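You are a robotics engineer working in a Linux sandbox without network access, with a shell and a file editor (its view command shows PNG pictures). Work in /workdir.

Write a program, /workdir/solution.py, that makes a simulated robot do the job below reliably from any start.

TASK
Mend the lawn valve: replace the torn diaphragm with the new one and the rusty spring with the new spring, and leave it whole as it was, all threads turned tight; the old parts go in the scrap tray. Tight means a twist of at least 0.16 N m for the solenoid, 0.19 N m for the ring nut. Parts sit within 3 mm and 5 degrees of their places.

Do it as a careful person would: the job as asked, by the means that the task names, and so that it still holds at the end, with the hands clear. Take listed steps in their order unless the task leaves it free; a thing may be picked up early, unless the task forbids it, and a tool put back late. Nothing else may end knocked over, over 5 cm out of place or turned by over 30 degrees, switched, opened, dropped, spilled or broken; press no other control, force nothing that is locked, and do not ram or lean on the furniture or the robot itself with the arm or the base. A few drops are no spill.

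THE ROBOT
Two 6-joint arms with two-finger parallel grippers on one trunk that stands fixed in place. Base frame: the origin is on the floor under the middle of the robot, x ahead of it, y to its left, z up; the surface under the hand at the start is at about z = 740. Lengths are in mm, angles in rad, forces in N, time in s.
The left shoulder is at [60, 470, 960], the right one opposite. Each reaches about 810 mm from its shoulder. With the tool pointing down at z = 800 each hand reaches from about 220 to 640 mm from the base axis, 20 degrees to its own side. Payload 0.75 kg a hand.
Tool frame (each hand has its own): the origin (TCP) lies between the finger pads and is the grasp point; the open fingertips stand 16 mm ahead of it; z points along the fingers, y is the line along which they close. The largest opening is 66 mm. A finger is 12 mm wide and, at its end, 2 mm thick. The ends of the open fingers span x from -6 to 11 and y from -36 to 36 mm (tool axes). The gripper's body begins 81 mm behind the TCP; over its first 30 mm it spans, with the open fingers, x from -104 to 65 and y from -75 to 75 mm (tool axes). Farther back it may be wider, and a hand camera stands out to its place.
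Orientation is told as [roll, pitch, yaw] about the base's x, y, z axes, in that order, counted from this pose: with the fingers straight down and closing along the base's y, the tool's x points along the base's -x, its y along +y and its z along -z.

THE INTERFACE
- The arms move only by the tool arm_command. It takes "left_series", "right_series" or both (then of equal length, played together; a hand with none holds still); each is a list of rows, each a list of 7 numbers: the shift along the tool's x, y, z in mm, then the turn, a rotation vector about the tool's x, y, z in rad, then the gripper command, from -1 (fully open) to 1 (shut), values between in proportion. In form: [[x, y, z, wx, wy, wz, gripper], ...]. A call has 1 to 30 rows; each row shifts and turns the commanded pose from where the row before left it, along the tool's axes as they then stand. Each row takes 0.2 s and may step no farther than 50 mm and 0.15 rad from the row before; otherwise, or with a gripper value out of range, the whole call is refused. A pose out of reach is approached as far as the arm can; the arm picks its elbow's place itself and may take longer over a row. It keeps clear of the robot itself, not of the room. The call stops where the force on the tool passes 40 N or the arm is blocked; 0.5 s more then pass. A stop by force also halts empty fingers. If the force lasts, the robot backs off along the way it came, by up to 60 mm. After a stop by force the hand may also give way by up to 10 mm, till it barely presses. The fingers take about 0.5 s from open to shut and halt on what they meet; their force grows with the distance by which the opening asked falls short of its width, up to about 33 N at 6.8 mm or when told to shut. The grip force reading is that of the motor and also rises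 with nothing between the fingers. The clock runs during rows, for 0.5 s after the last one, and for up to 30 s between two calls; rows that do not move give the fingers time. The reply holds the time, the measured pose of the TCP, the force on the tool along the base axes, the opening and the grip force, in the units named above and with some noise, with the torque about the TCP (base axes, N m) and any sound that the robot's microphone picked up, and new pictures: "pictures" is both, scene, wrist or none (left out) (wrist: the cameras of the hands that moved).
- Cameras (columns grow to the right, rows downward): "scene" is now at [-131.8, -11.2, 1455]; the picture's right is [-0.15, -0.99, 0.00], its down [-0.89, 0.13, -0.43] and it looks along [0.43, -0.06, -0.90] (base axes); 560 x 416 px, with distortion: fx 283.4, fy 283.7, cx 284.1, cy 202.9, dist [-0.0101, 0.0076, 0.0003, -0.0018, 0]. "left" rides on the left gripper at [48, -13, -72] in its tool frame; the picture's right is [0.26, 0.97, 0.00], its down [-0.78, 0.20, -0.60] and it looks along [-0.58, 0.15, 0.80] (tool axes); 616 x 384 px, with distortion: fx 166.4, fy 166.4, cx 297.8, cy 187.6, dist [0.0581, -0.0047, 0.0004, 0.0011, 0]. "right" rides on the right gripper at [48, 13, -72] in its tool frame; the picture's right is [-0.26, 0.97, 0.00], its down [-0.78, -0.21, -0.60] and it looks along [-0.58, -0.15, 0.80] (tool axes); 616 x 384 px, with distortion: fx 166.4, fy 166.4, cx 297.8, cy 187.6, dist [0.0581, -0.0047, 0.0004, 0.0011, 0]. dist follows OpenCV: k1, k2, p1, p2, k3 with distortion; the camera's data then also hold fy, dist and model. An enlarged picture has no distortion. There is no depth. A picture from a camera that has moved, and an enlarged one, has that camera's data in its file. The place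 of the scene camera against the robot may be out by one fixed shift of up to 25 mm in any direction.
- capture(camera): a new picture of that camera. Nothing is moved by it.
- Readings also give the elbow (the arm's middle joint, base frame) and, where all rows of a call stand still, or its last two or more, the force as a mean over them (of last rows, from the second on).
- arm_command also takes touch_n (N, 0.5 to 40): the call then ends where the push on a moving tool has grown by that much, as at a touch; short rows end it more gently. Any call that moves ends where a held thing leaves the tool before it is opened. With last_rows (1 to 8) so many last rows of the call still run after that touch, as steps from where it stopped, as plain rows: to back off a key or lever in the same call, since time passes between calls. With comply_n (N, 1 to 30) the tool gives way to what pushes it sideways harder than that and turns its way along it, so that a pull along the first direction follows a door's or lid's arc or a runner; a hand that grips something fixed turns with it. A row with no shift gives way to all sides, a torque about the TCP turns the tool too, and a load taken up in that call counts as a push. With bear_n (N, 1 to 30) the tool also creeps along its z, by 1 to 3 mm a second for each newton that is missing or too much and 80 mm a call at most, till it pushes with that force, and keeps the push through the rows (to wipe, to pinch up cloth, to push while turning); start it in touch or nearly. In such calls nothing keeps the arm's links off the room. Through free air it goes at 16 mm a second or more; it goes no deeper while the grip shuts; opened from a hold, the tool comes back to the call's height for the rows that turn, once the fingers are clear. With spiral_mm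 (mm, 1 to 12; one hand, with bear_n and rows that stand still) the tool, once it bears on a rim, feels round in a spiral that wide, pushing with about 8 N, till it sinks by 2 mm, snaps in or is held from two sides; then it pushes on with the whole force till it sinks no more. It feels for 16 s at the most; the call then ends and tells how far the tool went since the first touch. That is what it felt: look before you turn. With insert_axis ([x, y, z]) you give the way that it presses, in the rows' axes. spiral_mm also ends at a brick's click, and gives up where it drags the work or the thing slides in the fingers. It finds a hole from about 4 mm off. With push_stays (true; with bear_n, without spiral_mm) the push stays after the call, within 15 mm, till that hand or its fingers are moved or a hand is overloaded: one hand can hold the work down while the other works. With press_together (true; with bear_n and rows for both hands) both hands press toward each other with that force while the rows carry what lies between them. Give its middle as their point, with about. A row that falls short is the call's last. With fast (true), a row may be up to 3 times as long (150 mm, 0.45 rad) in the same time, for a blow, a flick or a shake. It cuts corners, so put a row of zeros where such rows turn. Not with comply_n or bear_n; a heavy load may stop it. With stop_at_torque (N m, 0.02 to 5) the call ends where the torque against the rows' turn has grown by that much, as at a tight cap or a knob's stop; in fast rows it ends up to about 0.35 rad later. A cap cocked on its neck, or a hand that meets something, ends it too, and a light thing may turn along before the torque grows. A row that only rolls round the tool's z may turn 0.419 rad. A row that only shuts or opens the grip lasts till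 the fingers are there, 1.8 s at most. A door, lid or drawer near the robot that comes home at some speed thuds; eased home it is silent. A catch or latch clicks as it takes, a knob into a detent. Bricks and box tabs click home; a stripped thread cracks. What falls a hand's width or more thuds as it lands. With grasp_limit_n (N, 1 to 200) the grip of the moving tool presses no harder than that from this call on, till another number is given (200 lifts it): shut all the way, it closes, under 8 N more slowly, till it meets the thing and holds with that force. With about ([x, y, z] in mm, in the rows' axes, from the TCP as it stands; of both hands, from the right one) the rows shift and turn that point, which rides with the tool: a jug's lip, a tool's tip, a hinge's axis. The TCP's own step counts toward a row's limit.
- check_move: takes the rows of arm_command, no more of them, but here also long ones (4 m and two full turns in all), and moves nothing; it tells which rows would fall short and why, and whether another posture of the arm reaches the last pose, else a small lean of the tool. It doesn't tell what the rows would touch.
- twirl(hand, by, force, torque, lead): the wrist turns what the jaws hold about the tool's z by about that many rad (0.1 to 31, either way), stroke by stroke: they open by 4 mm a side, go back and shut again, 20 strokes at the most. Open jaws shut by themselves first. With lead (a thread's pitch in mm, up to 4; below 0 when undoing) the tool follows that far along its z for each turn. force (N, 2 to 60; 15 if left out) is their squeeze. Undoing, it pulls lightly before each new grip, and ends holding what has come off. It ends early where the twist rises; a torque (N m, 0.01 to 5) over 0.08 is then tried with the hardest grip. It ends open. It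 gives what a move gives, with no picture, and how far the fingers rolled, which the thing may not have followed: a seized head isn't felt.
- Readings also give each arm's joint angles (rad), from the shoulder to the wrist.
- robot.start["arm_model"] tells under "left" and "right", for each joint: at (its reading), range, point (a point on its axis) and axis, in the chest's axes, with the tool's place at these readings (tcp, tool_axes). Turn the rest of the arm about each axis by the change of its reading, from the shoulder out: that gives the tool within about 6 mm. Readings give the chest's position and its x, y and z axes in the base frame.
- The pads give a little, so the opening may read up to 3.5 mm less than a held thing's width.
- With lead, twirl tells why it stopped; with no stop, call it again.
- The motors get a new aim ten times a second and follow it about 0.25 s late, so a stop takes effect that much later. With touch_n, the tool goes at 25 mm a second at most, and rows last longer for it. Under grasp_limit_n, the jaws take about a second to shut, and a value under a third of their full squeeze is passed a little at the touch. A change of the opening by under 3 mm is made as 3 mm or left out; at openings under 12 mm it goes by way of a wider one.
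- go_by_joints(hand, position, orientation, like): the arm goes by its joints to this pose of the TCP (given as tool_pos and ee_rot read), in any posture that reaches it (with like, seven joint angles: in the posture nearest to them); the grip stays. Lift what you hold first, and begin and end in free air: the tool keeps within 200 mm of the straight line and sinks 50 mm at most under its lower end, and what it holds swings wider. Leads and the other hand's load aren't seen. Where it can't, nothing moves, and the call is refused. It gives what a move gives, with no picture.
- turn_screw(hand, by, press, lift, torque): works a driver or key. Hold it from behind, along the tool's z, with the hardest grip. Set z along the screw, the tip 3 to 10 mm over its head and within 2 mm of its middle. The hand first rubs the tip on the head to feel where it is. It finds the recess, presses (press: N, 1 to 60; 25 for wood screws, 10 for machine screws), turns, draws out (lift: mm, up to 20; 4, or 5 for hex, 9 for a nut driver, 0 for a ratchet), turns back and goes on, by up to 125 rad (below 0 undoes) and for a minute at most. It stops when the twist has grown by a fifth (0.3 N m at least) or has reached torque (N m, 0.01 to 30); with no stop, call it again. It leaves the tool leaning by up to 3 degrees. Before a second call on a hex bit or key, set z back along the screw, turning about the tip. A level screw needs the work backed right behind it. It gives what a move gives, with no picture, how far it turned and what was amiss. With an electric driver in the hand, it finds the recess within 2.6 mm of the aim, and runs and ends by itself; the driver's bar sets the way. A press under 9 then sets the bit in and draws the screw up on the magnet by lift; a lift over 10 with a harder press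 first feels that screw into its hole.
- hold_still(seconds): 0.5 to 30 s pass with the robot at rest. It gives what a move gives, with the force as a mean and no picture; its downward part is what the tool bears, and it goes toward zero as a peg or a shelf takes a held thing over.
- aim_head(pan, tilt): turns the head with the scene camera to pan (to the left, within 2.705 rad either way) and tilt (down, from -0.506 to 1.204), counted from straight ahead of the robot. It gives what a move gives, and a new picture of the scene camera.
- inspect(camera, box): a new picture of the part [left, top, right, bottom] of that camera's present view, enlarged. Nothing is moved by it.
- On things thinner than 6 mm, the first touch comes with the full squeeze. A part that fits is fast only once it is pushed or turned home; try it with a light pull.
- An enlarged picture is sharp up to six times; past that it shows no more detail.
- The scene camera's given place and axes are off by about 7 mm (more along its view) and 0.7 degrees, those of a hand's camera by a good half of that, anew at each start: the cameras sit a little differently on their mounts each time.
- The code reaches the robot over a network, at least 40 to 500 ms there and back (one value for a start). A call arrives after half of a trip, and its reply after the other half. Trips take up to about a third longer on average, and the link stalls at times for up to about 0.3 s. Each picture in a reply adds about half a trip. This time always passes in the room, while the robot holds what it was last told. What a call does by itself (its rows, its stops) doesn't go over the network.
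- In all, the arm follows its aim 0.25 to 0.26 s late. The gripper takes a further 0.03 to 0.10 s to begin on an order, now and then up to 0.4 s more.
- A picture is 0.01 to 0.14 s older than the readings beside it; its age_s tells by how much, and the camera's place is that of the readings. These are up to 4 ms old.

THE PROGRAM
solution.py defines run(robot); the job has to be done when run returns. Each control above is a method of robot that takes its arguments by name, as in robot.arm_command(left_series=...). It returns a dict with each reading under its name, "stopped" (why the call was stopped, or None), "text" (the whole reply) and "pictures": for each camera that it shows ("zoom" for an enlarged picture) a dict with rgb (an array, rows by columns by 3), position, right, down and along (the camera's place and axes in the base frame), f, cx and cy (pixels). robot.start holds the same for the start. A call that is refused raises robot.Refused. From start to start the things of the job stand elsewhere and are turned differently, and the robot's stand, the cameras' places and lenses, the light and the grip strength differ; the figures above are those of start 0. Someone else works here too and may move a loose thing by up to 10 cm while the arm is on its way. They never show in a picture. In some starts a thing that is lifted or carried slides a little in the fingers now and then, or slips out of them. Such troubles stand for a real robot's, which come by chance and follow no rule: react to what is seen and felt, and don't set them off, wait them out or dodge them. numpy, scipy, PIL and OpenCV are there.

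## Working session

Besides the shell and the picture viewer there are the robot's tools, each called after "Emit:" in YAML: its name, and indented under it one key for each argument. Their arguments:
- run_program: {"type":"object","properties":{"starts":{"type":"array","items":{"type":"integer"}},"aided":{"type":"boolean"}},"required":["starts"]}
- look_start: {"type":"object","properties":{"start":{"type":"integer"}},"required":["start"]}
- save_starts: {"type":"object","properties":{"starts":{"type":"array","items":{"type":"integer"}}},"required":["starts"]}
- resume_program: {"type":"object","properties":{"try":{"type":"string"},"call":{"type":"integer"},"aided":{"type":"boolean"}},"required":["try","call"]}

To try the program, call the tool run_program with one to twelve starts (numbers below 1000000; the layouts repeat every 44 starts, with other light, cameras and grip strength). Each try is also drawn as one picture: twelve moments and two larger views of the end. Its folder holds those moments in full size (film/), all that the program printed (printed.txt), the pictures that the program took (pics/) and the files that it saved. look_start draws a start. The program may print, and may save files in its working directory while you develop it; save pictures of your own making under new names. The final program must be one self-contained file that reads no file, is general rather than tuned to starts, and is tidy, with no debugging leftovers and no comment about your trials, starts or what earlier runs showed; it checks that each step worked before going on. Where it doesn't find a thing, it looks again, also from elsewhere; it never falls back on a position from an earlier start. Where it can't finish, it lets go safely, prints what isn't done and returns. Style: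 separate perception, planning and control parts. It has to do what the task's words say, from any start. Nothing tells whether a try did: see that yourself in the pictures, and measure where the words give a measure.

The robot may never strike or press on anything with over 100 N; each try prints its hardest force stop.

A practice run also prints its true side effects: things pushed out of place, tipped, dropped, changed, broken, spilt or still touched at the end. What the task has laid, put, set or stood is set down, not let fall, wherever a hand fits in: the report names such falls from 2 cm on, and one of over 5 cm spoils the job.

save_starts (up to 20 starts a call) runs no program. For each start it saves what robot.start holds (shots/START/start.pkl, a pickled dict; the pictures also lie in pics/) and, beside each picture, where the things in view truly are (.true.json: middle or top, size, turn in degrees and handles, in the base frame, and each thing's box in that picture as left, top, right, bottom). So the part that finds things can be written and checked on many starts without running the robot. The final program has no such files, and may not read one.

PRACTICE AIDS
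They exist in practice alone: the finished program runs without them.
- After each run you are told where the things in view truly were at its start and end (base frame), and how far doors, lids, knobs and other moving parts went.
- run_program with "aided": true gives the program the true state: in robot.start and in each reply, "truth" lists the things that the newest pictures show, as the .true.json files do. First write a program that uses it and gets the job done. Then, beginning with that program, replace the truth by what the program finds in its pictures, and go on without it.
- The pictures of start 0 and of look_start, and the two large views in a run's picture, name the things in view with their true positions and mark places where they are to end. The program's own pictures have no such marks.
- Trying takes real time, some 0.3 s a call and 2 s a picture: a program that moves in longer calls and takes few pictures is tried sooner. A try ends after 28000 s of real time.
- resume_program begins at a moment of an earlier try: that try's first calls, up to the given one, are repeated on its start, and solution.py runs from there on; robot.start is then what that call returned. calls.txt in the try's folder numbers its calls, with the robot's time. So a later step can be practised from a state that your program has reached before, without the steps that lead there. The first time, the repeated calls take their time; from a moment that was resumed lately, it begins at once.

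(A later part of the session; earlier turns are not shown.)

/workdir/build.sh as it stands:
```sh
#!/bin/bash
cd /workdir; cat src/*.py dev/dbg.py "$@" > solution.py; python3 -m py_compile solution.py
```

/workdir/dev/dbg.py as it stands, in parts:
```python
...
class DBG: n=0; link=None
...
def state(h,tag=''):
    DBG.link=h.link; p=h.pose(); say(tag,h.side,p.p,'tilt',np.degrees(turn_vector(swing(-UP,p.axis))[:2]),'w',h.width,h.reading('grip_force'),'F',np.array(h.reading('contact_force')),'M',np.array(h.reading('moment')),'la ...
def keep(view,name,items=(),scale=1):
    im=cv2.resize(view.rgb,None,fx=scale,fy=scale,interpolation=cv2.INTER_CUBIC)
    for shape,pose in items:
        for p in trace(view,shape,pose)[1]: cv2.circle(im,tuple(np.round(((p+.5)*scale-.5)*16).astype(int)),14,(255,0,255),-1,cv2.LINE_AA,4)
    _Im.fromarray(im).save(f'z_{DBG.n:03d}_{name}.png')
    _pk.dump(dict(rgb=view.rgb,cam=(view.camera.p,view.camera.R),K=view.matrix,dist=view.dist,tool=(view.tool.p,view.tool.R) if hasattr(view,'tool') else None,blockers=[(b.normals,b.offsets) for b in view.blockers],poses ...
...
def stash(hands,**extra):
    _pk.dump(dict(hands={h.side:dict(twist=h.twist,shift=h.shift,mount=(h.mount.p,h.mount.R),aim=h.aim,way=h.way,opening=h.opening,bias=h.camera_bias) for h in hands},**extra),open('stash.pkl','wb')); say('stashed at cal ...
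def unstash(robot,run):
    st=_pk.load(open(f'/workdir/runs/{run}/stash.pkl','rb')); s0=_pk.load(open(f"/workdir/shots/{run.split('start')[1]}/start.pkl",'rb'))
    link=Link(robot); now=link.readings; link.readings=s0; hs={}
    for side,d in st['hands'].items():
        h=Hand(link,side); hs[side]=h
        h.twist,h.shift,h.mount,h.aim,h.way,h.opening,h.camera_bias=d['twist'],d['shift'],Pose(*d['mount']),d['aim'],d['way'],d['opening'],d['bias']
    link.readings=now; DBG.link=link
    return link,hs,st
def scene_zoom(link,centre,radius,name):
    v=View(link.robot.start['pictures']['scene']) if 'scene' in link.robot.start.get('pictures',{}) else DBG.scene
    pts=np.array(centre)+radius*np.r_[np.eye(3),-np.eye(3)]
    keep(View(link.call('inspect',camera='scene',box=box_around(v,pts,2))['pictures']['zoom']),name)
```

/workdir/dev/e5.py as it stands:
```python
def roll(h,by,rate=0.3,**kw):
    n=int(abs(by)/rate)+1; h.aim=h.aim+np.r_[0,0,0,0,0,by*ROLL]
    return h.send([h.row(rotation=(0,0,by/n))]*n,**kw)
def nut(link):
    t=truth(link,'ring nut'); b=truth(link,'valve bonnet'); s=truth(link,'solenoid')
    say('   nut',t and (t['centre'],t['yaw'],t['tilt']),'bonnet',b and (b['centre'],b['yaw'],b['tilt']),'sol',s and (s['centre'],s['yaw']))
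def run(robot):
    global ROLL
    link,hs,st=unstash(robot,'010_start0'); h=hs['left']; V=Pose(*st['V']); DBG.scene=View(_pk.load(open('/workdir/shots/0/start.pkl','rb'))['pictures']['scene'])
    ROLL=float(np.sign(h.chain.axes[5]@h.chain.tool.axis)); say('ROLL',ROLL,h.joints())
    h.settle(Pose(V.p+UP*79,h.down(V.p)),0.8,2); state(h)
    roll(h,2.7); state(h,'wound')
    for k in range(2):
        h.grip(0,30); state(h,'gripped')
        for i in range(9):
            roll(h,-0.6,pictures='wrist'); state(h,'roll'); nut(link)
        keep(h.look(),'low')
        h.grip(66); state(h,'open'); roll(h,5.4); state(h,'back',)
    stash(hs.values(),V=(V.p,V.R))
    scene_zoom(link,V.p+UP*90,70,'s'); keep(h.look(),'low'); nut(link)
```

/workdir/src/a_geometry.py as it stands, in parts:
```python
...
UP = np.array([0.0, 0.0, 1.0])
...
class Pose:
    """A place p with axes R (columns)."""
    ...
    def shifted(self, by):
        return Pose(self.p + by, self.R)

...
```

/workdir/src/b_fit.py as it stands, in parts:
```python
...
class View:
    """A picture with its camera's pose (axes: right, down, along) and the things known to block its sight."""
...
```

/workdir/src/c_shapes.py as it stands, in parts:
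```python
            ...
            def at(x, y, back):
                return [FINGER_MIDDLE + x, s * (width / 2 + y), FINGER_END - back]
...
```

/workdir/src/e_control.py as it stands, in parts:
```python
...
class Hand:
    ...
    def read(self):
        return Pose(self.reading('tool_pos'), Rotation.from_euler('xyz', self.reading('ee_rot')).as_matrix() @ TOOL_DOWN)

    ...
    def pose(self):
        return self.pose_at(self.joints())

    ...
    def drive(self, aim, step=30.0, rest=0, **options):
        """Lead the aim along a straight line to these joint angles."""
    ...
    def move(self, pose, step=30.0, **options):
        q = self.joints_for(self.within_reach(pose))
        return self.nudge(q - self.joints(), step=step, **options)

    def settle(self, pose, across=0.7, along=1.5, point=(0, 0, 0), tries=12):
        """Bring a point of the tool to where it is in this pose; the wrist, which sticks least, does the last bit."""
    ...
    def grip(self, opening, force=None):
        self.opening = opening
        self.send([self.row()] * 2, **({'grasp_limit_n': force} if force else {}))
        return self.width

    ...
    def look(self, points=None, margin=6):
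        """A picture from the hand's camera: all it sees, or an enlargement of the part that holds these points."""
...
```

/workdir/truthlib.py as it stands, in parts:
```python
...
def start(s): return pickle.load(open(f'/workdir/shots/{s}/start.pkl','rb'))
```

Emit:
resume_program:
  try: "runs/010_start0"
  call: 26
  aided: true

```text
start 0: the program ran to its end; ended at 90 s after 30 calls; force stops 0; side effects: none; picture: runs/011_start0/film.png
truly, at the start (base frame, mm): lawn valve body middle [305.0, -13.0, 775.0], turned -59.0 degrees; new diaphragm middle [427.0, 162.0, 750.0], turned 12.0 degrees; new spring middle [284.0, 215.0, 760.0], turned -118.0 degrees; valve bonnet middle [305.0, -13.0, 823.0], turned -59.0 degrees; solenoid middle [305.0, -13.0, 856.0], turned -59.0 degrees; ring nut middle [305.0, -13.0, 810.0], turned -59.0 degrees; scrap top [379.0, -317.0, 744.0], turned -100.0 degrees; scrap tray middle [379.0, -317.0, 754.0], turned -100.0 degrees; diffuser middle [210.0, -200.0, 752.0], turned -79.0 degrees; valve spares board middle [304.0, 281.0, 744.0], turned -77.0 degrees; leaflet middle [667.0, -93.0, 873.0], turned -90.0 degrees; diffuser middle [410.0, -520.0, 752.0], turned -4.0 degrees
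truly, at the end (base frame, mm): lawn valve body middle [305.0, -13.0, 775.0], turned -59.0 degrees; new diaphragm middle [427.0, 162.0, 750.0], turned 12.0 degrees; new spring middle [284.0, 215.0, 760.0], turned -118.0 degrees; valve bonnet middle [305.0, -13.0, 823.0], turned -59.0 degrees; solenoid middle [305.0, -13.0, 856.0], turned -59.0 degrees; ring nut middle [305.0, -13.0, 816.0], turned -164.0 degrees; scrap top [379.0, -317.0, 744.0], turned -100.0 degrees; diffuser middle [210.0, -200.0, 752.0], turned -79.0 degrees; scrap tray middle [379.0, -317.0, 754.0], turned -100.0 degrees; diffuser middle [410.0, -520.0, 752.0], turned -4.0 degrees; valve spares board middle [304.0, 281.0, 744.0], turned -77.0 degrees; carbon mini cartridge middle [530.0, -560.0, 783.0], turned 10.0 degrees; leaflet middle [667.0, -93.0, 873.0], turned -90.0 degrees
23.0], -59.0, 0) sol ([305.0, -13.0, 856.0], -59.0)
[ 19    70s] roll left [307.4 -14.1 819.3] tilt [-0.03  0.06] w 58.1 33.1 F [ 2.4 -4.1  0.4] M [ 0.15 -0.18 -0.17] lag [  3 -16   9   6 -11  11] q6 -0.88
[ 19    70s]    nut ([305.0, -13.0, 814.0], -9.0, 0) bonnet ([305.0, -13.0, 823.0], -59.0, 0) sol ([305.0, -13.0, 856.0], -59.0)
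[ 20    72s] roll left [307.4 -14.2 819.5] tilt [-0.04 -0.08] w 57.9 32.8 F [ 0.8 -2.7  0.9] M [ 0.05 -0.47 -0.1 ] lag [  2 -15   8   8 -10  11] q6 -0.28
[ 20    72s]    nut ([305.0, -13.0, 814.0], 25.0, 0) bonnet ([305.0, -13.0, 823.0], -59.0, 0) sol ([305.0, -13.0, 856.0], -59.0)
[ 21    74s] roll left [307.2 -14.4 819.9] tilt [ 0.01 -0.21] w 57.9 33.5 F [-0.8  2.   0.2] M [ 0.45 -0.62 -0.13] lag [  1 -15   8   9 -11  14] q6 0.31
[ 21    74s]    nut ([305.0, -13.0, 814.0], 59.0, 0) bonnet ([305.0, -13.0, 823.0], -59.0, 0) sol ([305.0, -13.0, 856.0], -59.0)
[ 22    76s] roll left [307.  -14.6 820. ] tilt [-0.01 -0.23] w 57.9 32.6 F [-1.   2.1 -0.8] M [ 0.82 -0.22 -0.12] lag [  0 -15   9   9 -10   5] q6 0.92
[ 22    76s]    nut ([305.0, -13.0, 815.0], 93.0, 0) bonnet ([305.0, -13.0, 823.0], -59.0, 0) sol ([305.0, -13.0, 856.0], -59.0)
[ 23    78s] roll left [306.8 -14.5 820.1] tilt [-0.07 -0.17] w 57.9 32.7 F [-1.2  4.1 -0.2] M [ 0.91  0.11 -0.06] lag [  0 -13   7   8  -9   9] q6 1.52
[ 23    78s]    nut ([305.0, -13.0, 815.0], 127.0, 0) bonnet ([305.0, -13.0, 823.0], -59.0, 0) sol ([305.0, -13.0, 856.0], -59.0)
[ 24    79s] roll left [307.  -14.7 820.3] tilt [-0.22 -0.04] w 57.9 32.8 F [ 1.3 -0.3 -0.4] M [ 0.32  0.03 -0.12] lag [  2 -13   7   4  -8   8] q6 2.12
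[ 24    79s]    nut ([305.0, -13.0, 815.0], 162.0, 0) bonnet ([305.0, -13.0, 823.0], -59.0, 0) sol ([305.0, -13.0, 856.0], -59.0)
[ 25    81s] roll left [307.6 -14.9 820.4] tilt [-0.4  -0.18] w 57.9 32.5 F [ 1.9 -2.6 -0.6] M [ 0.08 -0.53 -0.09] lag [  2 -12   4   6  -2   8] q6 2.72
[ 25    81s]    nut ([305.0, -13.0, 816.0], -164.0, 0) bonnet ([305.0, -13.0, 823.0], -59.0, 0) sol ([305.0, -13.0, 856.0], -59.0)
[ 27    84s] open left [307.4 -16.1 820.6] tilt [-0.66 -0.17] w 66.0 0.1 F [ 3.  -5.4 -0.3] M [ 0.1  -0.05  0.01] lag [  2 -12   6   4   1   3] q6 2.72
[ 28    88s] back left [307.4 -17.2 821.8] tilt [-0.91 -0.19] w 66.0 0.3 F [ 1.5 -4.8 -0.7] M [-0.02  0.05  0.11] lag [  2 -11   8   3   1 -14] q6 -2.66
[ 28    88s] stashed at call 28
[ 30    88s]    nut ([305.0, -13.0, 816.0], -164.0, 0) bonnet ([305.0, -13.0, 823.0], -59.0, 0) sol ([305.0, -13.0, 856.0], -59.0)
```

```bash
cd /workdir; grep -E '^\[' runs/011_start0/printed.txt | sed 's/bonnet.*//' | cut -c1-190 | head -34
```

```text
[  0    34s] ROLL -1.0 [ 1.14  0.83  1.1  -0.11  1.19  0.04]
[  1    35s]  left [307.4 -15.  814.2] tilt [-0.12 -0.08] w 66.0 0.1 F [ 3.2 -8.5 -3.3] M [-0.05 -0.06  0.02] lag [  2 -25   7   7   1 -11] q6 0.04
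[  2    38s] wound left [306.4 -15.4 815.6] tilt [-0.22  0.21] w 66.0 0.1 F [ 5.1 -8.5 -2.5] M [0.04 0.05 0.07] lag [  2 -23   9   1  -1 -14] q6 -2.66
[  3    40s] gripped left [307.6 -14.4 815.8] tilt [-0.    0.15] w 58.3 33.3 F [ 0.9 -1.7  0.7] M [ 0.29 -0.39  0.2 ] lag [  3 -23  10   4  -6  -8] q6 -2.67
[  4    42s] roll left [307.6 -14.4 815.9] tilt [ 0.05 -0.09] w 58.3 32.9 F [  5.5 -11.3  -0.1] M [ 0.94 -0.02 -0.02] lag [  2 -22   8   9  -4   6] q6 -2.08
[  4    42s]    nut ([305.0, -13.0, 811.0], -26.0, 0) 
[  5    44s] roll left [307.5 -14.3 816.1] tilt [ 0.   -0.13] w 58.5 33.2 F [ 4.1 -5.  -1. ] M [ 0.73  0.27 -0.06] lag [  2 -21   6   9  -3   5] q6 -1.48
[  5    44s]    nut ([305.0, -13.0, 811.0], 8.0, 0) 
[  6    46s] roll left [307.6 -14.4 816.3] tilt [-0.04  0.04] w 58.5 33.0 F [ 2.8 -6.8  0.2] M [ 0.07 -0.21 -0.14] lag [  3 -21   9   6  -6  12] q6 -0.88
[  6    46s]    nut ([305.0, -13.0, 811.0], 43.0, 0) 
[  7    47s] roll left [307.3 -14.4 816.5] tilt [-0.04 -0.16] w 58.5 32.7 F [ 1.7 -1.3 -0.3] M [ 0.03 -0.64 -0.11] lag [  1 -20   6   9  -3  12] q6 -0.28
[  7    47s]    nut ([305.0, -13.0, 812.0], 77.0, 0) 
[  8    49s] roll left [307.3 -14.5 816.7] tilt [ 0.02 -0.22] w 58.3 33.1 F [ 2.1 -4.7 -0.4] M [ 0.52 -0.66 -0.14] lag [  1 -20   7  10  -4  13] q6 0.31
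[  8    49s]    nut ([305.0, -13.0, 812.0], 111.0, 0) 
[  9    51s] roll left [307.2 -14.4 816.8] tilt [ 0.05 -0.28] w 58.3 33.1 F [ 2.4 -5.3  0.4] M [ 0.92 -0.28 -0.11] lag [  0 -19   6  11  -4  14] q6 0.91
[  9    51s]    nut ([305.0, -13.0, 812.0], 145.0, 0) 
[ 10    53s] roll left [307.2 -14.4 816.8] tilt [-0.09 -0.01] w 58.5 32.7 F [ 4.  -6.3  0.4] M [ 0.67  0.06 -0.1 ] lag [  2 -19   6   5  -4  12] q6 1.52
[ 10    53s]    nut ([305.0, -13.0, 812.0], -180.0, 0) 
[ 11    54s] roll left [307.3 -14.5 817.2] tilt [-0.19  0.07] w 58.5 32.6 F [ 3.8 -7.4 -0.4] M [ 0.31  0.16 -0.08] lag [  3 -18   6   3  -3   7] q6 2.12
[ 11    54s]    nut ([305.0, -13.0, 813.0], -145.0, 0) 
[ 12    56s] roll left [307.4 -14.6 817.5] tilt [-0.14 -0.08] w 58.5 33.4 F [ 0.7 -0.8  0.2] M [ 0.03 -0.66 -0.09] lag [  2 -18   6   6  -3  14] q6 2.71
[ 12    56s]    nut ([305.0, -13.0, 813.0], -111.0, 0) 
[ 14    58s] open left [306.7 -15.  817.7] tilt [-0.15  0.06] w 66.0 0.2 F [ 0.7  1.  -1.5] M [-0.05 -0.07 -0.05] lag [  1 -19   8   4  -5   5] q6 2.72
[ 15    63s] back left [306.5 -16.1 818.7] tilt [-0.42  0.07] w 66.0 0.1 F [ 1.4 -1.5 -1.3] M [-0.1   0.    0.09] lag [  1 -17  10   2  -3 -11] q6 -2.66
[ 16    65s] gripped left [307.7 -14.6 818.8] tilt [-0.22  0.  ] w 57.9 32.6 F [ 1.4  0.1 -1.5] M [ 0.13 -0.17  0.14] lag [  3 -16   8   5  -5  -3] q6 -2.67
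[ 17    67s] roll left [307.7 -14.4 819. ] tilt [ 0.01 -0.14] w 57.9 33.1 F [ 1.5 -2.4 -0.2] M [ 0.91 -0.3  -0.09] lag [  2 -17  10   9  -9  11] q6 -2.08
[ 17    67s]    nut ([305.0, -13.0, 813.0], -78.0, 0) 
[ 18    69s] roll left [307.6 -14.1 819.1] tilt [-0.01 -0.05] w 58.1 32.7 F [ 2.5 -1.5  0. ] M [ 0.73  0.11 -0.12] lag [  2 -16   8   8 -10  11] q6 -1.48
[ 18    69s]    nut ([305.0, -13.0, 814.0], -44.0, 0) 
[ 19    70s] roll left [307.4 -14.1 819.3] tilt [-0.03  0.06] w 58.1 33.1 F [ 2.4 -4.1  0.4] M [ 0.15 -0.18 -0.17] lag [  3 -16   9   6 -11  11] q6 -0.88
[ 19    70s]    nut ([305.0, -13.0, 814.0], -9.0, 0) 
[ 20    72s] roll left [307.4 -14.2 819.5] tilt [-0.04 -0.08] w 57.9 32.8 F [ 0.8 -2.7  0.9] M [ 0.05 -0.47 -0.1 ] lag [  2 -15   8   8 -10  11] q6 -0.28
[ 20    72s]    nut ([305.0, -13.0, 814.0], 25.0, 0) 
[ 21    74s] roll left [307.2 -14.4 819.9] tilt [ 0.01 -0.21] w 57.9 33.5 F [-0.8  2.   0.2] M [ 0.45 -0.62 -0.13] lag [  1 -15   8   9 -11  14] q6 0.31
```

```bash
cd /workdir; tail -3 runs/011_start0/calls.txt; cat > dev/e6.py <<'EOF'
exec(open('/workdir/dev/e5.py').read().split('def run')[0])
def run(robot):
    global ROLL
    link,hs,st=unstash(robot,'011_start0'); h=hs['left']; V=Pose(*st['V']); DBG.scene=View(_pk.load(open('/workdir/shots/0/start.pkl','rb'))['pictures']['scene'])
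    ROLL=-1
    for k in range(3):
        h.grip(0,30); state(h,'gripped')
        z0=h.pose().p[2]; aim=h.aim.copy(); h.move(h.pose().shifted(UP*8)); state(h,'pull'); nut(link)
        if h.pose().p[2]>z0+4: break
        for i in range(9):
            roll(h,-0.6,pictures='wrist'); state(h,'roll'); nut(link)
            if h.pose().p[2]>z0+6: break
        else:
            a=aim.copy(); a[5]=h.aim[5]; h.drive(a); h.grip(66); state(h,'open'); roll(h,5.4); state(h,'back',); continue
        break
    keep(h.look(),'free')
    R=h.pose().R
    for z in (95,110,130,150,175):
        h.settle(Pose(V.p+UP*z,R),1.5,4); state(h,'up'); keep(h.look(h.pose().at([[x,y,z] for x in(-32,32) for y in(-32,32) for z in(-8,16)]),2),'nut'); 
    scene_zoom(link,V.p+UP*120,80,'s')
    stash(hs.values(),V=(V.p,V.R))
EOF
./build.sh dev/e6.py
```

```text
54 88.5 s arm_command
55 88.9 s inspect
56 89.8 s capture
```

Emit:
resume_program:
  try: "runs/011_start0"
  call: 54
  aided: true

```text
start 0: the program ran to its end; ended at 184 s after 57 calls; force stops 0; side effects: none; picture: runs/012_start0/film.png
truly, at the start (base frame, mm): lawn valve body middle [305.0, -13.0, 775.0], turned -59.0 degrees; new diaphragm middle [427.0, 162.0, 750.0], turned 12.0 degrees; new spring middle [284.0, 215.0, 760.0], turned -118.0 degrees; valve bonnet middle [305.0, -13.0, 823.0], turned -59.0 degrees; solenoid middle [305.0, -13.0, 856.0], turned -59.0 degrees; ring nut middle [305.0, -13.0, 810.0], turned -59.0 degrees; scrap top [379.0, -317.0, 744.0], turned -100.0 degrees; scrap tray middle [379.0, -317.0, 754.0], turned -100.0 degrees; diffuser middle [210.0, -200.0, 752.0], turned -79.0 degrees; valve spares board middle [304.0, 281.0, 744.0], turned -77.0 degrees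; leaflet middle [667.0, -93.0, 873.0], turned -90.0 degrees; diffuser middle [410.0, -520.0, 752.0], turned -4.0 degrees
truly, at the end (base frame, mm): lawn valve body middle [302.0, -12.0, 775.0], turned -60.0 degrees; new diaphragm middle [427.0, 162.0, 750.0], turned 12.0 degrees; new spring middle [284.0, 215.0, 760.0], turned -118.0 degrees; valve bonnet middle [302.0, -12.0, 823.0], turned -60.0 degrees; solenoid middle [302.0, -12.0, 856.0], turned -60.0 degrees; ring nut middle [302.0, -12.0, 818.0], turned -105.0 degrees; scrap top [379.0, -317.0, 744.0], turned -100.0 degrees; diffuser middle [210.0, -200.0, 752.0], turned -79.0 degrees; scrap tray middle [379.0, -317.0, 754.0], turned -100.0 degrees; diffuser middle [410.0, -520.0, 752.0], turned -4.0 degrees; valve spares board middle [304.0, 281.0, 744.0], turned -77.0 degrees; carbon mini cartridge middle [530.0, -560.0, 783.0], turned 10.0 degrees; leaflet middle [667.0, -93.0, 873.0], turned -90.0 degrees
 -61.0)
[ 35   154s] roll left [302.4 -10.7 825.1] tilt [1.04 0.75] w 57.6 32.6 F [-2.2  4.   1.6] M [ 0.38  0.1  -0.07] lag [ -2 -15   0   1 -26   2] q6 0.33
[ 35   154s]    nut ([303.0, -12.0, 820.0], -53.0, 0) bonnet ([302.0, -12.0, 823.0], -60.0, 0) sol ([302.0, -12.0, 856.0], -60.0)
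[ 36   155s] roll left [300.9 -12.9 825.3] tilt [0.53 0.71] w 57.6 32.9 F [-0.8 -1.3  0.7] M [ 0.33  0.1  -0.03] lag [ -5 -14  -2  -2 -16  -2] q6 0.93
[ 36   155s]    nut ([303.0, -12.0, 820.0], -19.0, 1) bonnet ([302.0, -12.0, 823.0], -60.0, 0) sol ([302.0, -12.0, 856.0], -60.0)
[ 37   157s] roll left [301.1 -15.2 825.3] tilt [0.03 0.51] w 57.6 32.8 F [-2.1  0.7  0.7] M [ 0.2   0.05 -0.07] lag [ -6 -15   0  -3  -8   1] q6 1.53
[ 37   157s]    nut ([303.0, -12.0, 820.0], 16.0, 1) bonnet ([302.0, -12.0, 823.0], -60.0, 0) sol ([302.0, -12.0, 856.0], -60.0)
[ 38   159s] roll left [302.7 -17.1 826.4] tilt [-0.42  0.2 ] w 57.6 32.9 F [ 0.8 -3.6 -0.9] M [ 0.11 -0.01 -0.06] lag [ -6 -15   5  -1  -2   6] q6 2.12
[ 38   159s]    nut ([303.0, -12.0, 821.0], 50.0, 2) bonnet ([302.0, -12.0, 823.0], -60.0, 0) sol ([302.0, -12.0, 856.0], -60.0)
[ 39   161s] roll left [304.9 -17.2 826.6] tilt [-0.64 -0.02] w 57.6 33.3 F [ 1.3 -3.7 -2.1] M [ 0.05  0.08 -0.01] lag [ -3 -15   5   1   3  -1] q6 2.73
[ 39   161s]    nut ([302.0, -11.0, 821.0], 85.0, 2) bonnet ([302.0, -12.0, 823.0], -60.0, 0) sol ([302.0, -12.0, 856.0], -60.0)
[ 41   163s] open left [305.5 -19.  826.4] tilt [-1.12 -0.31] w 66.0 0.1 F [-1.7  3.   0.4] M [-0.07 -0.09  0.03] lag [-3 -4 12  2 -5 -8] q6 2.74
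[ 42   168s] back left [305.1 -16.8 824.1] tilt [-0.74 -0.16] w 66.0 0.0 F [-3.4  5.6  0. ] M [-0.07 -0.05  0.03] lag [ -2  -5   4   3  -4 -16] q6 -2.66
[ 47   174s] up left [308.4 -16.3 832.1] tilt [-1.11 -0.22] w 66.0 0.0 F [ 1.6 -3.7 -3.4] M [ 0.11 -0.01 -0.09] lag [  3 -25   6   6  -6  -4] q6 -2.66
[ 49   176s] up left [306.9 -14.5 845.8] tilt [-1.03  0.09] w 66.0 0.0 F [ 2.1 -5.2 -3.5] M [-0.06 -0.06  0.06] lag [  3 -20  -5   1   9  -9] q6 -2.67
[ 51   178s] up left [308.  -13.6 864.1] tilt [-0.31 -0.01] w 66.0 0.0 F [-0.4 -0.6 -4. ] M [-0.06  0.02 -0.03] lag [  3 -23  -6  -3   5  -2] q6 -2.66
[ 53   180s] up left [308.7 -14.1 886.7] tilt [-0.4  -0.22] w 66.0 0.0 F [ 1.   0.  -4.2] M [-0.06  0.05 -0.06] lag [  2 -25  -1   0  -3  -6] q6 -2.66
[ 55   183s] up left [307.8 -15.3 911.2] tilt [-0.87 -0.06] w 66.0 0.1 F [ 0.4 -0.3 -3.9] M [-0.04 -0.09  0.11] lag [  1 -25  -1   2  -2 -12] q6 -2.66
[ 57   183s] stashed at call 57
```

```bash
cd /workdir; grep -E '^\[' runs/012_start0/printed.txt | sed 's/sol.*//; s/^\[.*\]    nut/     nut/' | cut -c1-170 | awk 'NR<=56' | paste - - | cut -c1-250 | head -34
```

```text
[  1    90s] gripped left [309.  -15.8 821.7] tilt [-0.7  -0.25] w 57.4 32.9 F [-1.1  2.6 -0.1] M [-0.07 -0.22  0.04] lag [  4 -11   8   5  -1  -7] q6 -2.67	[  2    91s] pull left [308.5 -15.3 821.6] tilt [-0.61 -0.03] w 57.6 32.6 F [-2.2  6.6 -8.5] 
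     nut ([305.0, -12.0, 816.0], -164.0, 0) bonnet ([305.0, -13.0, 823.0], -59.0, 0) 	[  3    93s] roll left [307.9 -13.6 821.9] tilt [0.04 0.16] w 57.4 32.5 F [-1.1  4.4 -4.6] M [ 0.47 -0.22 -0.1 ] lag [  4 -24  -4   5   0  12] q6 -2.08
     nut ([303.0, -12.0, 816.0], -131.0, 0) bonnet ([303.0, -12.0, 823.0], -60.0, 0) 	[  4    94s] roll left [307.7 -12.4 822.3] tilt [0.39 0.2 ] w 57.4 33.0 F [-1.3  2.8 -1.5] M [ 0.13 -0.14 -0.11] lag [  4 -23  -4   7  -7  11] q6 -1.48
     nut ([303.0, -12.0, 816.0], -96.0, 0) bonnet ([303.0, -12.0, 823.0], -60.0, 0) 	[  5    96s] roll left [306.8 -11.4 822.7] tilt [0.69 0.38] w 57.4 32.9 F [-3.   6.1 -1.6] M [-0.2  -0.67 -0.17] lag [  3 -22  -4   6 -15   9] q6 -0.88
     nut ([303.0, -12.0, 816.0], -62.0, 0) bonnet ([303.0, -12.0, 823.0], -60.0, 0) 	[  6    98s] roll left [305.6 -11.3 822.8] tilt [0.99 0.29] w 57.4 32.7 F [-0.1  0.4  0. ] M [ 0.17 -0.43 -0.14] lag [  0 -23  -3   9 -20   2] q6 -0.27
     nut ([303.0, -12.0, 817.0], -27.0, 0) bonnet ([303.0, -12.0, 823.0], -60.0, 0) 	[  7   100s] roll left [304.2 -11.8 823.2] tilt [0.97 0.29] w 57.4 33.2 F [-4.9  8.6 -0.2] M [ 0.47 -0.5  -0.12] lag [ -2 -21  -4   9 -19   5] q6 0.32
     nut ([303.0, -12.0, 817.0], 7.0, 0) bonnet ([303.0, -12.0, 823.0], -60.0, 0) 	[  8   102s] roll left [303.6 -12.7 823.3] tilt [0.9  0.28] w 57.4 33.0 F [-0.8  2.2  0. ] M [ 1.07 -0.15 -0.1 ] lag [ -4 -23  -2   8 -19   9] q6 0.92
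     nut ([303.0, -12.0, 817.0], 41.0, 0) bonnet ([303.0, -12.0, 823.0], -60.0, 0) 	[  9   104s] roll left [303.5 -14.  823.6] tilt [0.43 0.49] w 57.4 32.7 F [ 0.2  1.2 -5. ] M [ 0.76  0.18 -0.09] lag [ -3 -22  -1   0 -14   7] q6 1.52
     nut ([303.0, -12.0, 818.0], 76.0, 0) bonnet ([303.0, -12.0, 823.0], -60.0, 0) 	[ 10   106s] roll left [304.1 -15.2 823.8] tilt [0.19 0.4 ] w 57.4 33.8 F [-2.6  7.4 -8.5] M [ 0.36  0.17 -0.12] lag [ -2 -24   2   0 -11   8] q6 2.12
     nut ([303.0, -12.0, 818.0], 110.0, 0) bonnet ([303.0, -12.0, 823.0], -60.0, 0) 	[ 11   107s] roll left [305.2 -15.6 824.3] tilt [0.01 0.15] w 57.4 33.1 F [-1.6  3.7 -6.4] M [ 0.18 -0.15 -0.08] lag [ -2 -22   2   3  -7   4] q6 2.72
     nut ([303.0, -12.0, 818.0], 145.0, 0) bonnet ([303.0, -12.0, 823.0], -60.0, 0) 	[ 13   110s] open left [305.8 -17.3 824.3] tilt [-0.93 -0.04] w 66.0 0.1 F [-0.9  1.7 -0.1] M [ 0.08 -0.02  0.02] lag [ 0 -6  7 -1 -4  0] q6 2.73
[ 14   115s] back left [305.7 -17.3 823.8] tilt [-0.93 -0.19] w 66.0 0.0 F [-0.9 -0.1  0.7] M [ 0.05 -0.02  0.07] lag [ -1  -5   4   2   0 -10] q6 -2.66	[ 15   117s] gripped left [308.  -15.8 823.6] tilt [-0.71 -0.24] w 57.9 32.6 F [-1.6  6.7 -1.5] M
[ 16   118s] pull left [307.9 -15.7 823.5] tilt [-0.71 -0.24] w 57.9 33.4 F [ 2.  -2.2 -6.3] M [-0.1  -0.17 -0.06] lag [  3 -17  -2   5  15  -6] q6 -2.67	     nut ([303.0, -12.0, 817.0], 11.0, 0) bonnet ([303.0, -12.0, 823.0], -60.0, 0) 
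[ 17   120s] roll left [308.4 -13.8 824.2] tilt [-0.08 -0.22] w 57.9 33.4 F [ 0.7  0.9 -4.6] M [ 0.5  -0.16 -0.06] lag [  3 -18   2  10   1   3] q6 -2.08	     nut ([302.0, -12.0, 817.0], 44.0, 0) bonnet ([302.0, -12.0, 823.0], -60.0, 0) 
[ 18   122s] roll left [308.3 -11.7 824.1] tilt [0.4 0. ] w 57.9 33.5 F [ 0.4  3.3 -3. ] M [ 0.05 -0.21 -0.14] lag [  4 -18   1  10  -8   5] q6 -1.48	     nut ([302.0, -12.0, 818.0], 79.0, 0) bonnet ([302.0, -12.0, 823.0], -60.0, 0) 
[ 19   123s] roll left [307.  -10.3 824.4] tilt [0.83 0.3 ] w 57.9 33.2 F [-2.9  5.  -0.4] M [-0.2  -0.71 -0.24] lag [  4 -18   2   8 -18  11] q6 -0.88	     nut ([302.0, -12.0, 818.0], 113.0, 0) bonnet ([302.0, -12.0, 823.0], -60.0, 0) 
[ 20   125s] roll left [304.8  -9.7 824.7] tilt [1.14 0.36] w 57.9 33.1 F [-4.5  9.4  0.3] M [ 0.12 -0.41 -0.16] lag [  0 -16  -1   9 -23   4] q6 -0.28	     nut ([302.0, -12.0, 818.0], 148.0, 0) bonnet ([302.0, -12.0, 823.0], -60.0, 0) 
[ 21   127s] roll left [302.9 -10.5 825. ] tilt [1.12 0.52] w 57.9 33.0 F [-2.5  4.6  0.1] M [ 0.78 -0.38 -0.08] lag [ -3 -15  -1   6 -24   9] q6 0.32	     nut ([302.0, -12.0, 818.0], -178.0, 0) bonnet ([302.0, -12.0, 823.0], -60.0, 0) 
[ 22   128s] roll left [301.6 -12.2 825. ] tilt [0.84 0.43] w 57.9 33.2 F [-2.2  2.8  0.8] M [ 1.09 -0.11 -0.08] lag [ -6 -15  -1   5 -19   5] q6 0.92	     nut ([302.0, -12.0, 819.0], -144.0, 0) bonnet ([302.0, -12.0, 823.0], -60.0, 0) 
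[ 23   130s] roll left [301.3 -14.4 824.9] tilt [0.31 0.43] w 57.9 32.9 F [ 1.  -2.4 -1.4] M [ 1.09  0.37 -0.07] lag [ -7 -16   0   0 -11  11] q6 1.52	     nut ([302.0, -12.0, 819.0], -110.0, 0) bonnet ([302.0, -12.0, 823.0], -60.0, 0) 
[ 24   132s] roll left [302.4 -16.1 825. ] tilt [-0.24  0.35] w 57.9 32.8 F [-0.8  2.1 -4.4] M [ 0.43  0.31 -0.1 ] lag [ -5 -16   2  -2  -2   7] q6 2.12	     nut ([302.0, -12.0, 819.0], -75.0, 0) bonnet ([302.0, -12.0, 823.0], -60.0, 0) 
[ 25   134s] roll left [304.4 -16.7 825.7] tilt [-0.53  0.25] w 57.9 32.9 F [ 1.  -2.6 -1.3] M [ 0.02  0.08 -0.06] lag [ -2 -17   5  -3   1  10] q6 2.72	     nut ([302.0, -11.0, 820.0], -40.0, 1) bonnet ([302.0, -12.0, 823.0], -60.0, 0) 
[ 27   137s] open left [305.2 -18.1 825.7] tilt [-0.93 -0.03] w 66.0 0.1 F [-1.   1.5  0.7] M [ 0.06  0.03 -0.09] lag [-2 -6 12 -1 -9 -1] q6 2.73	[ 28   142s] back left [305.1 -17.1 824. ] tilt [-0.69 -0.07] w 66.0 0.1 F [-1.3  1.4  0.4] M [0.04 0.03
[ 29   144s] gripped left [308.4 -15.6 824.3] tilt [-0.65 -0.27] w 57.6 32.7 F [-3.2  7.   0.3] M [ 0.11 -0.36  0.1 ] lag [ 3 -6  8  6 -7 -8] q6 -2.66	[ 30   145s] pull left [308.3 -15.5 824.3] tilt [-0.66 -0.28] w 57.6 32.6 F [ 0.1  1.7 -8. ] M [-0.
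     nut ([302.0, -12.0, 818.0], 136.0, 0) bonnet ([302.0, -12.0, 823.0], -60.0, 0) 	[ 31   146s] roll left [309.4 -13.2 824.3] tilt [ 0.05 -0.33] w 57.6 33.2 F [ 1.4 -1.7 -3.6] M [ 0.7  -0.22 -0.06] lag [  4 -19   3  13   0   0] q6 -2.07
     nut ([302.0, -12.0, 819.0], 170.0, 0) bonnet ([302.0, -12.0, 823.0], -61.0, 0) 	[ 32   148s] roll left [308.8 -10.9 824.7] tilt [ 0.56 -0.03] w 57.6 32.6 F [-1.7  5.  -0.8] M [ 0.06 -0.25 -0.17] lag [  5 -17   1  12 -11   4] q6 -1.48
     nut ([302.0, -12.0, 819.0], -156.0, 0) bonnet ([302.0, -12.0, 823.0], -61.0, 0) 	[ 33   150s] roll left [306.8  -9.6 824.7] tilt [1.1  0.32] w 57.6 33.1 F [-3.3  8.5  1.3] M [-0.43 -0.82 -0.21] lag [  3 -18   3  10 -23   6] q6 -0.88
     nut ([302.0, -12.0, 819.0], -122.0, 0) bonnet ([302.0, -12.0, 823.0], -61.0, 0) 	[ 34   152s] roll left [304.4  -9.3 825.1] tilt [1.34 0.57] w 57.6 32.6 F [-1.9  0.3  2.5] M [ 0.33 -0.36 -0.18] lag [  0 -17   2   7 -30   6] q6 -0.28
```

```bash
cd /workdir && ls && ls src dev runs && wc -l src/*.py dev/*.py && cat build.sh
```

```text
__pycache__
build.sh
dev
mont.py
pics
runs
shots
solution.py
src
start0
tools_list.py
truthlib.py
view
dev:
an1.py
an2.py
an3.py
an4.py
an5.py
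an6.py
base.py
dbg.py
e1.py
e2.py
e3.py
e4.py
e5.py
e6.py
kin.py
pics8.pkl
viz.py

runs:
002_start1
005_start0
006_start0
007_start0
008_start0
009_start0
009_start13
010_start0
011_start0
012_start0

src:
a_geometry.py
b_fit.py
c_shapes.py
e_control.py
   85 src/a_geometry.py
  223 src/b_fit.py
   53 src/c_shapes.py
  253 src/e_control.py
   13 dev/an1.py
   51 dev/an2.py
    9 dev/an3.py
   35 dev/an4.py
   38 dev/an5.py
   25 dev/an6.py
   42 dev/base.py
   40 dev/dbg.py
   21 dev/e1.py
   19 dev/e2.py
   15 dev/e3.py
   27 dev/e4.py
   20 dev/e5.py
   21 dev/e6.py
   23 dev/kin.py
   15 dev/viz.py
 1028 total
#!/bin/bash
cd /workdir; cat src/*.py dev/dbg.py "$@" > solution.py; python3 -m py_compile solution.py
```

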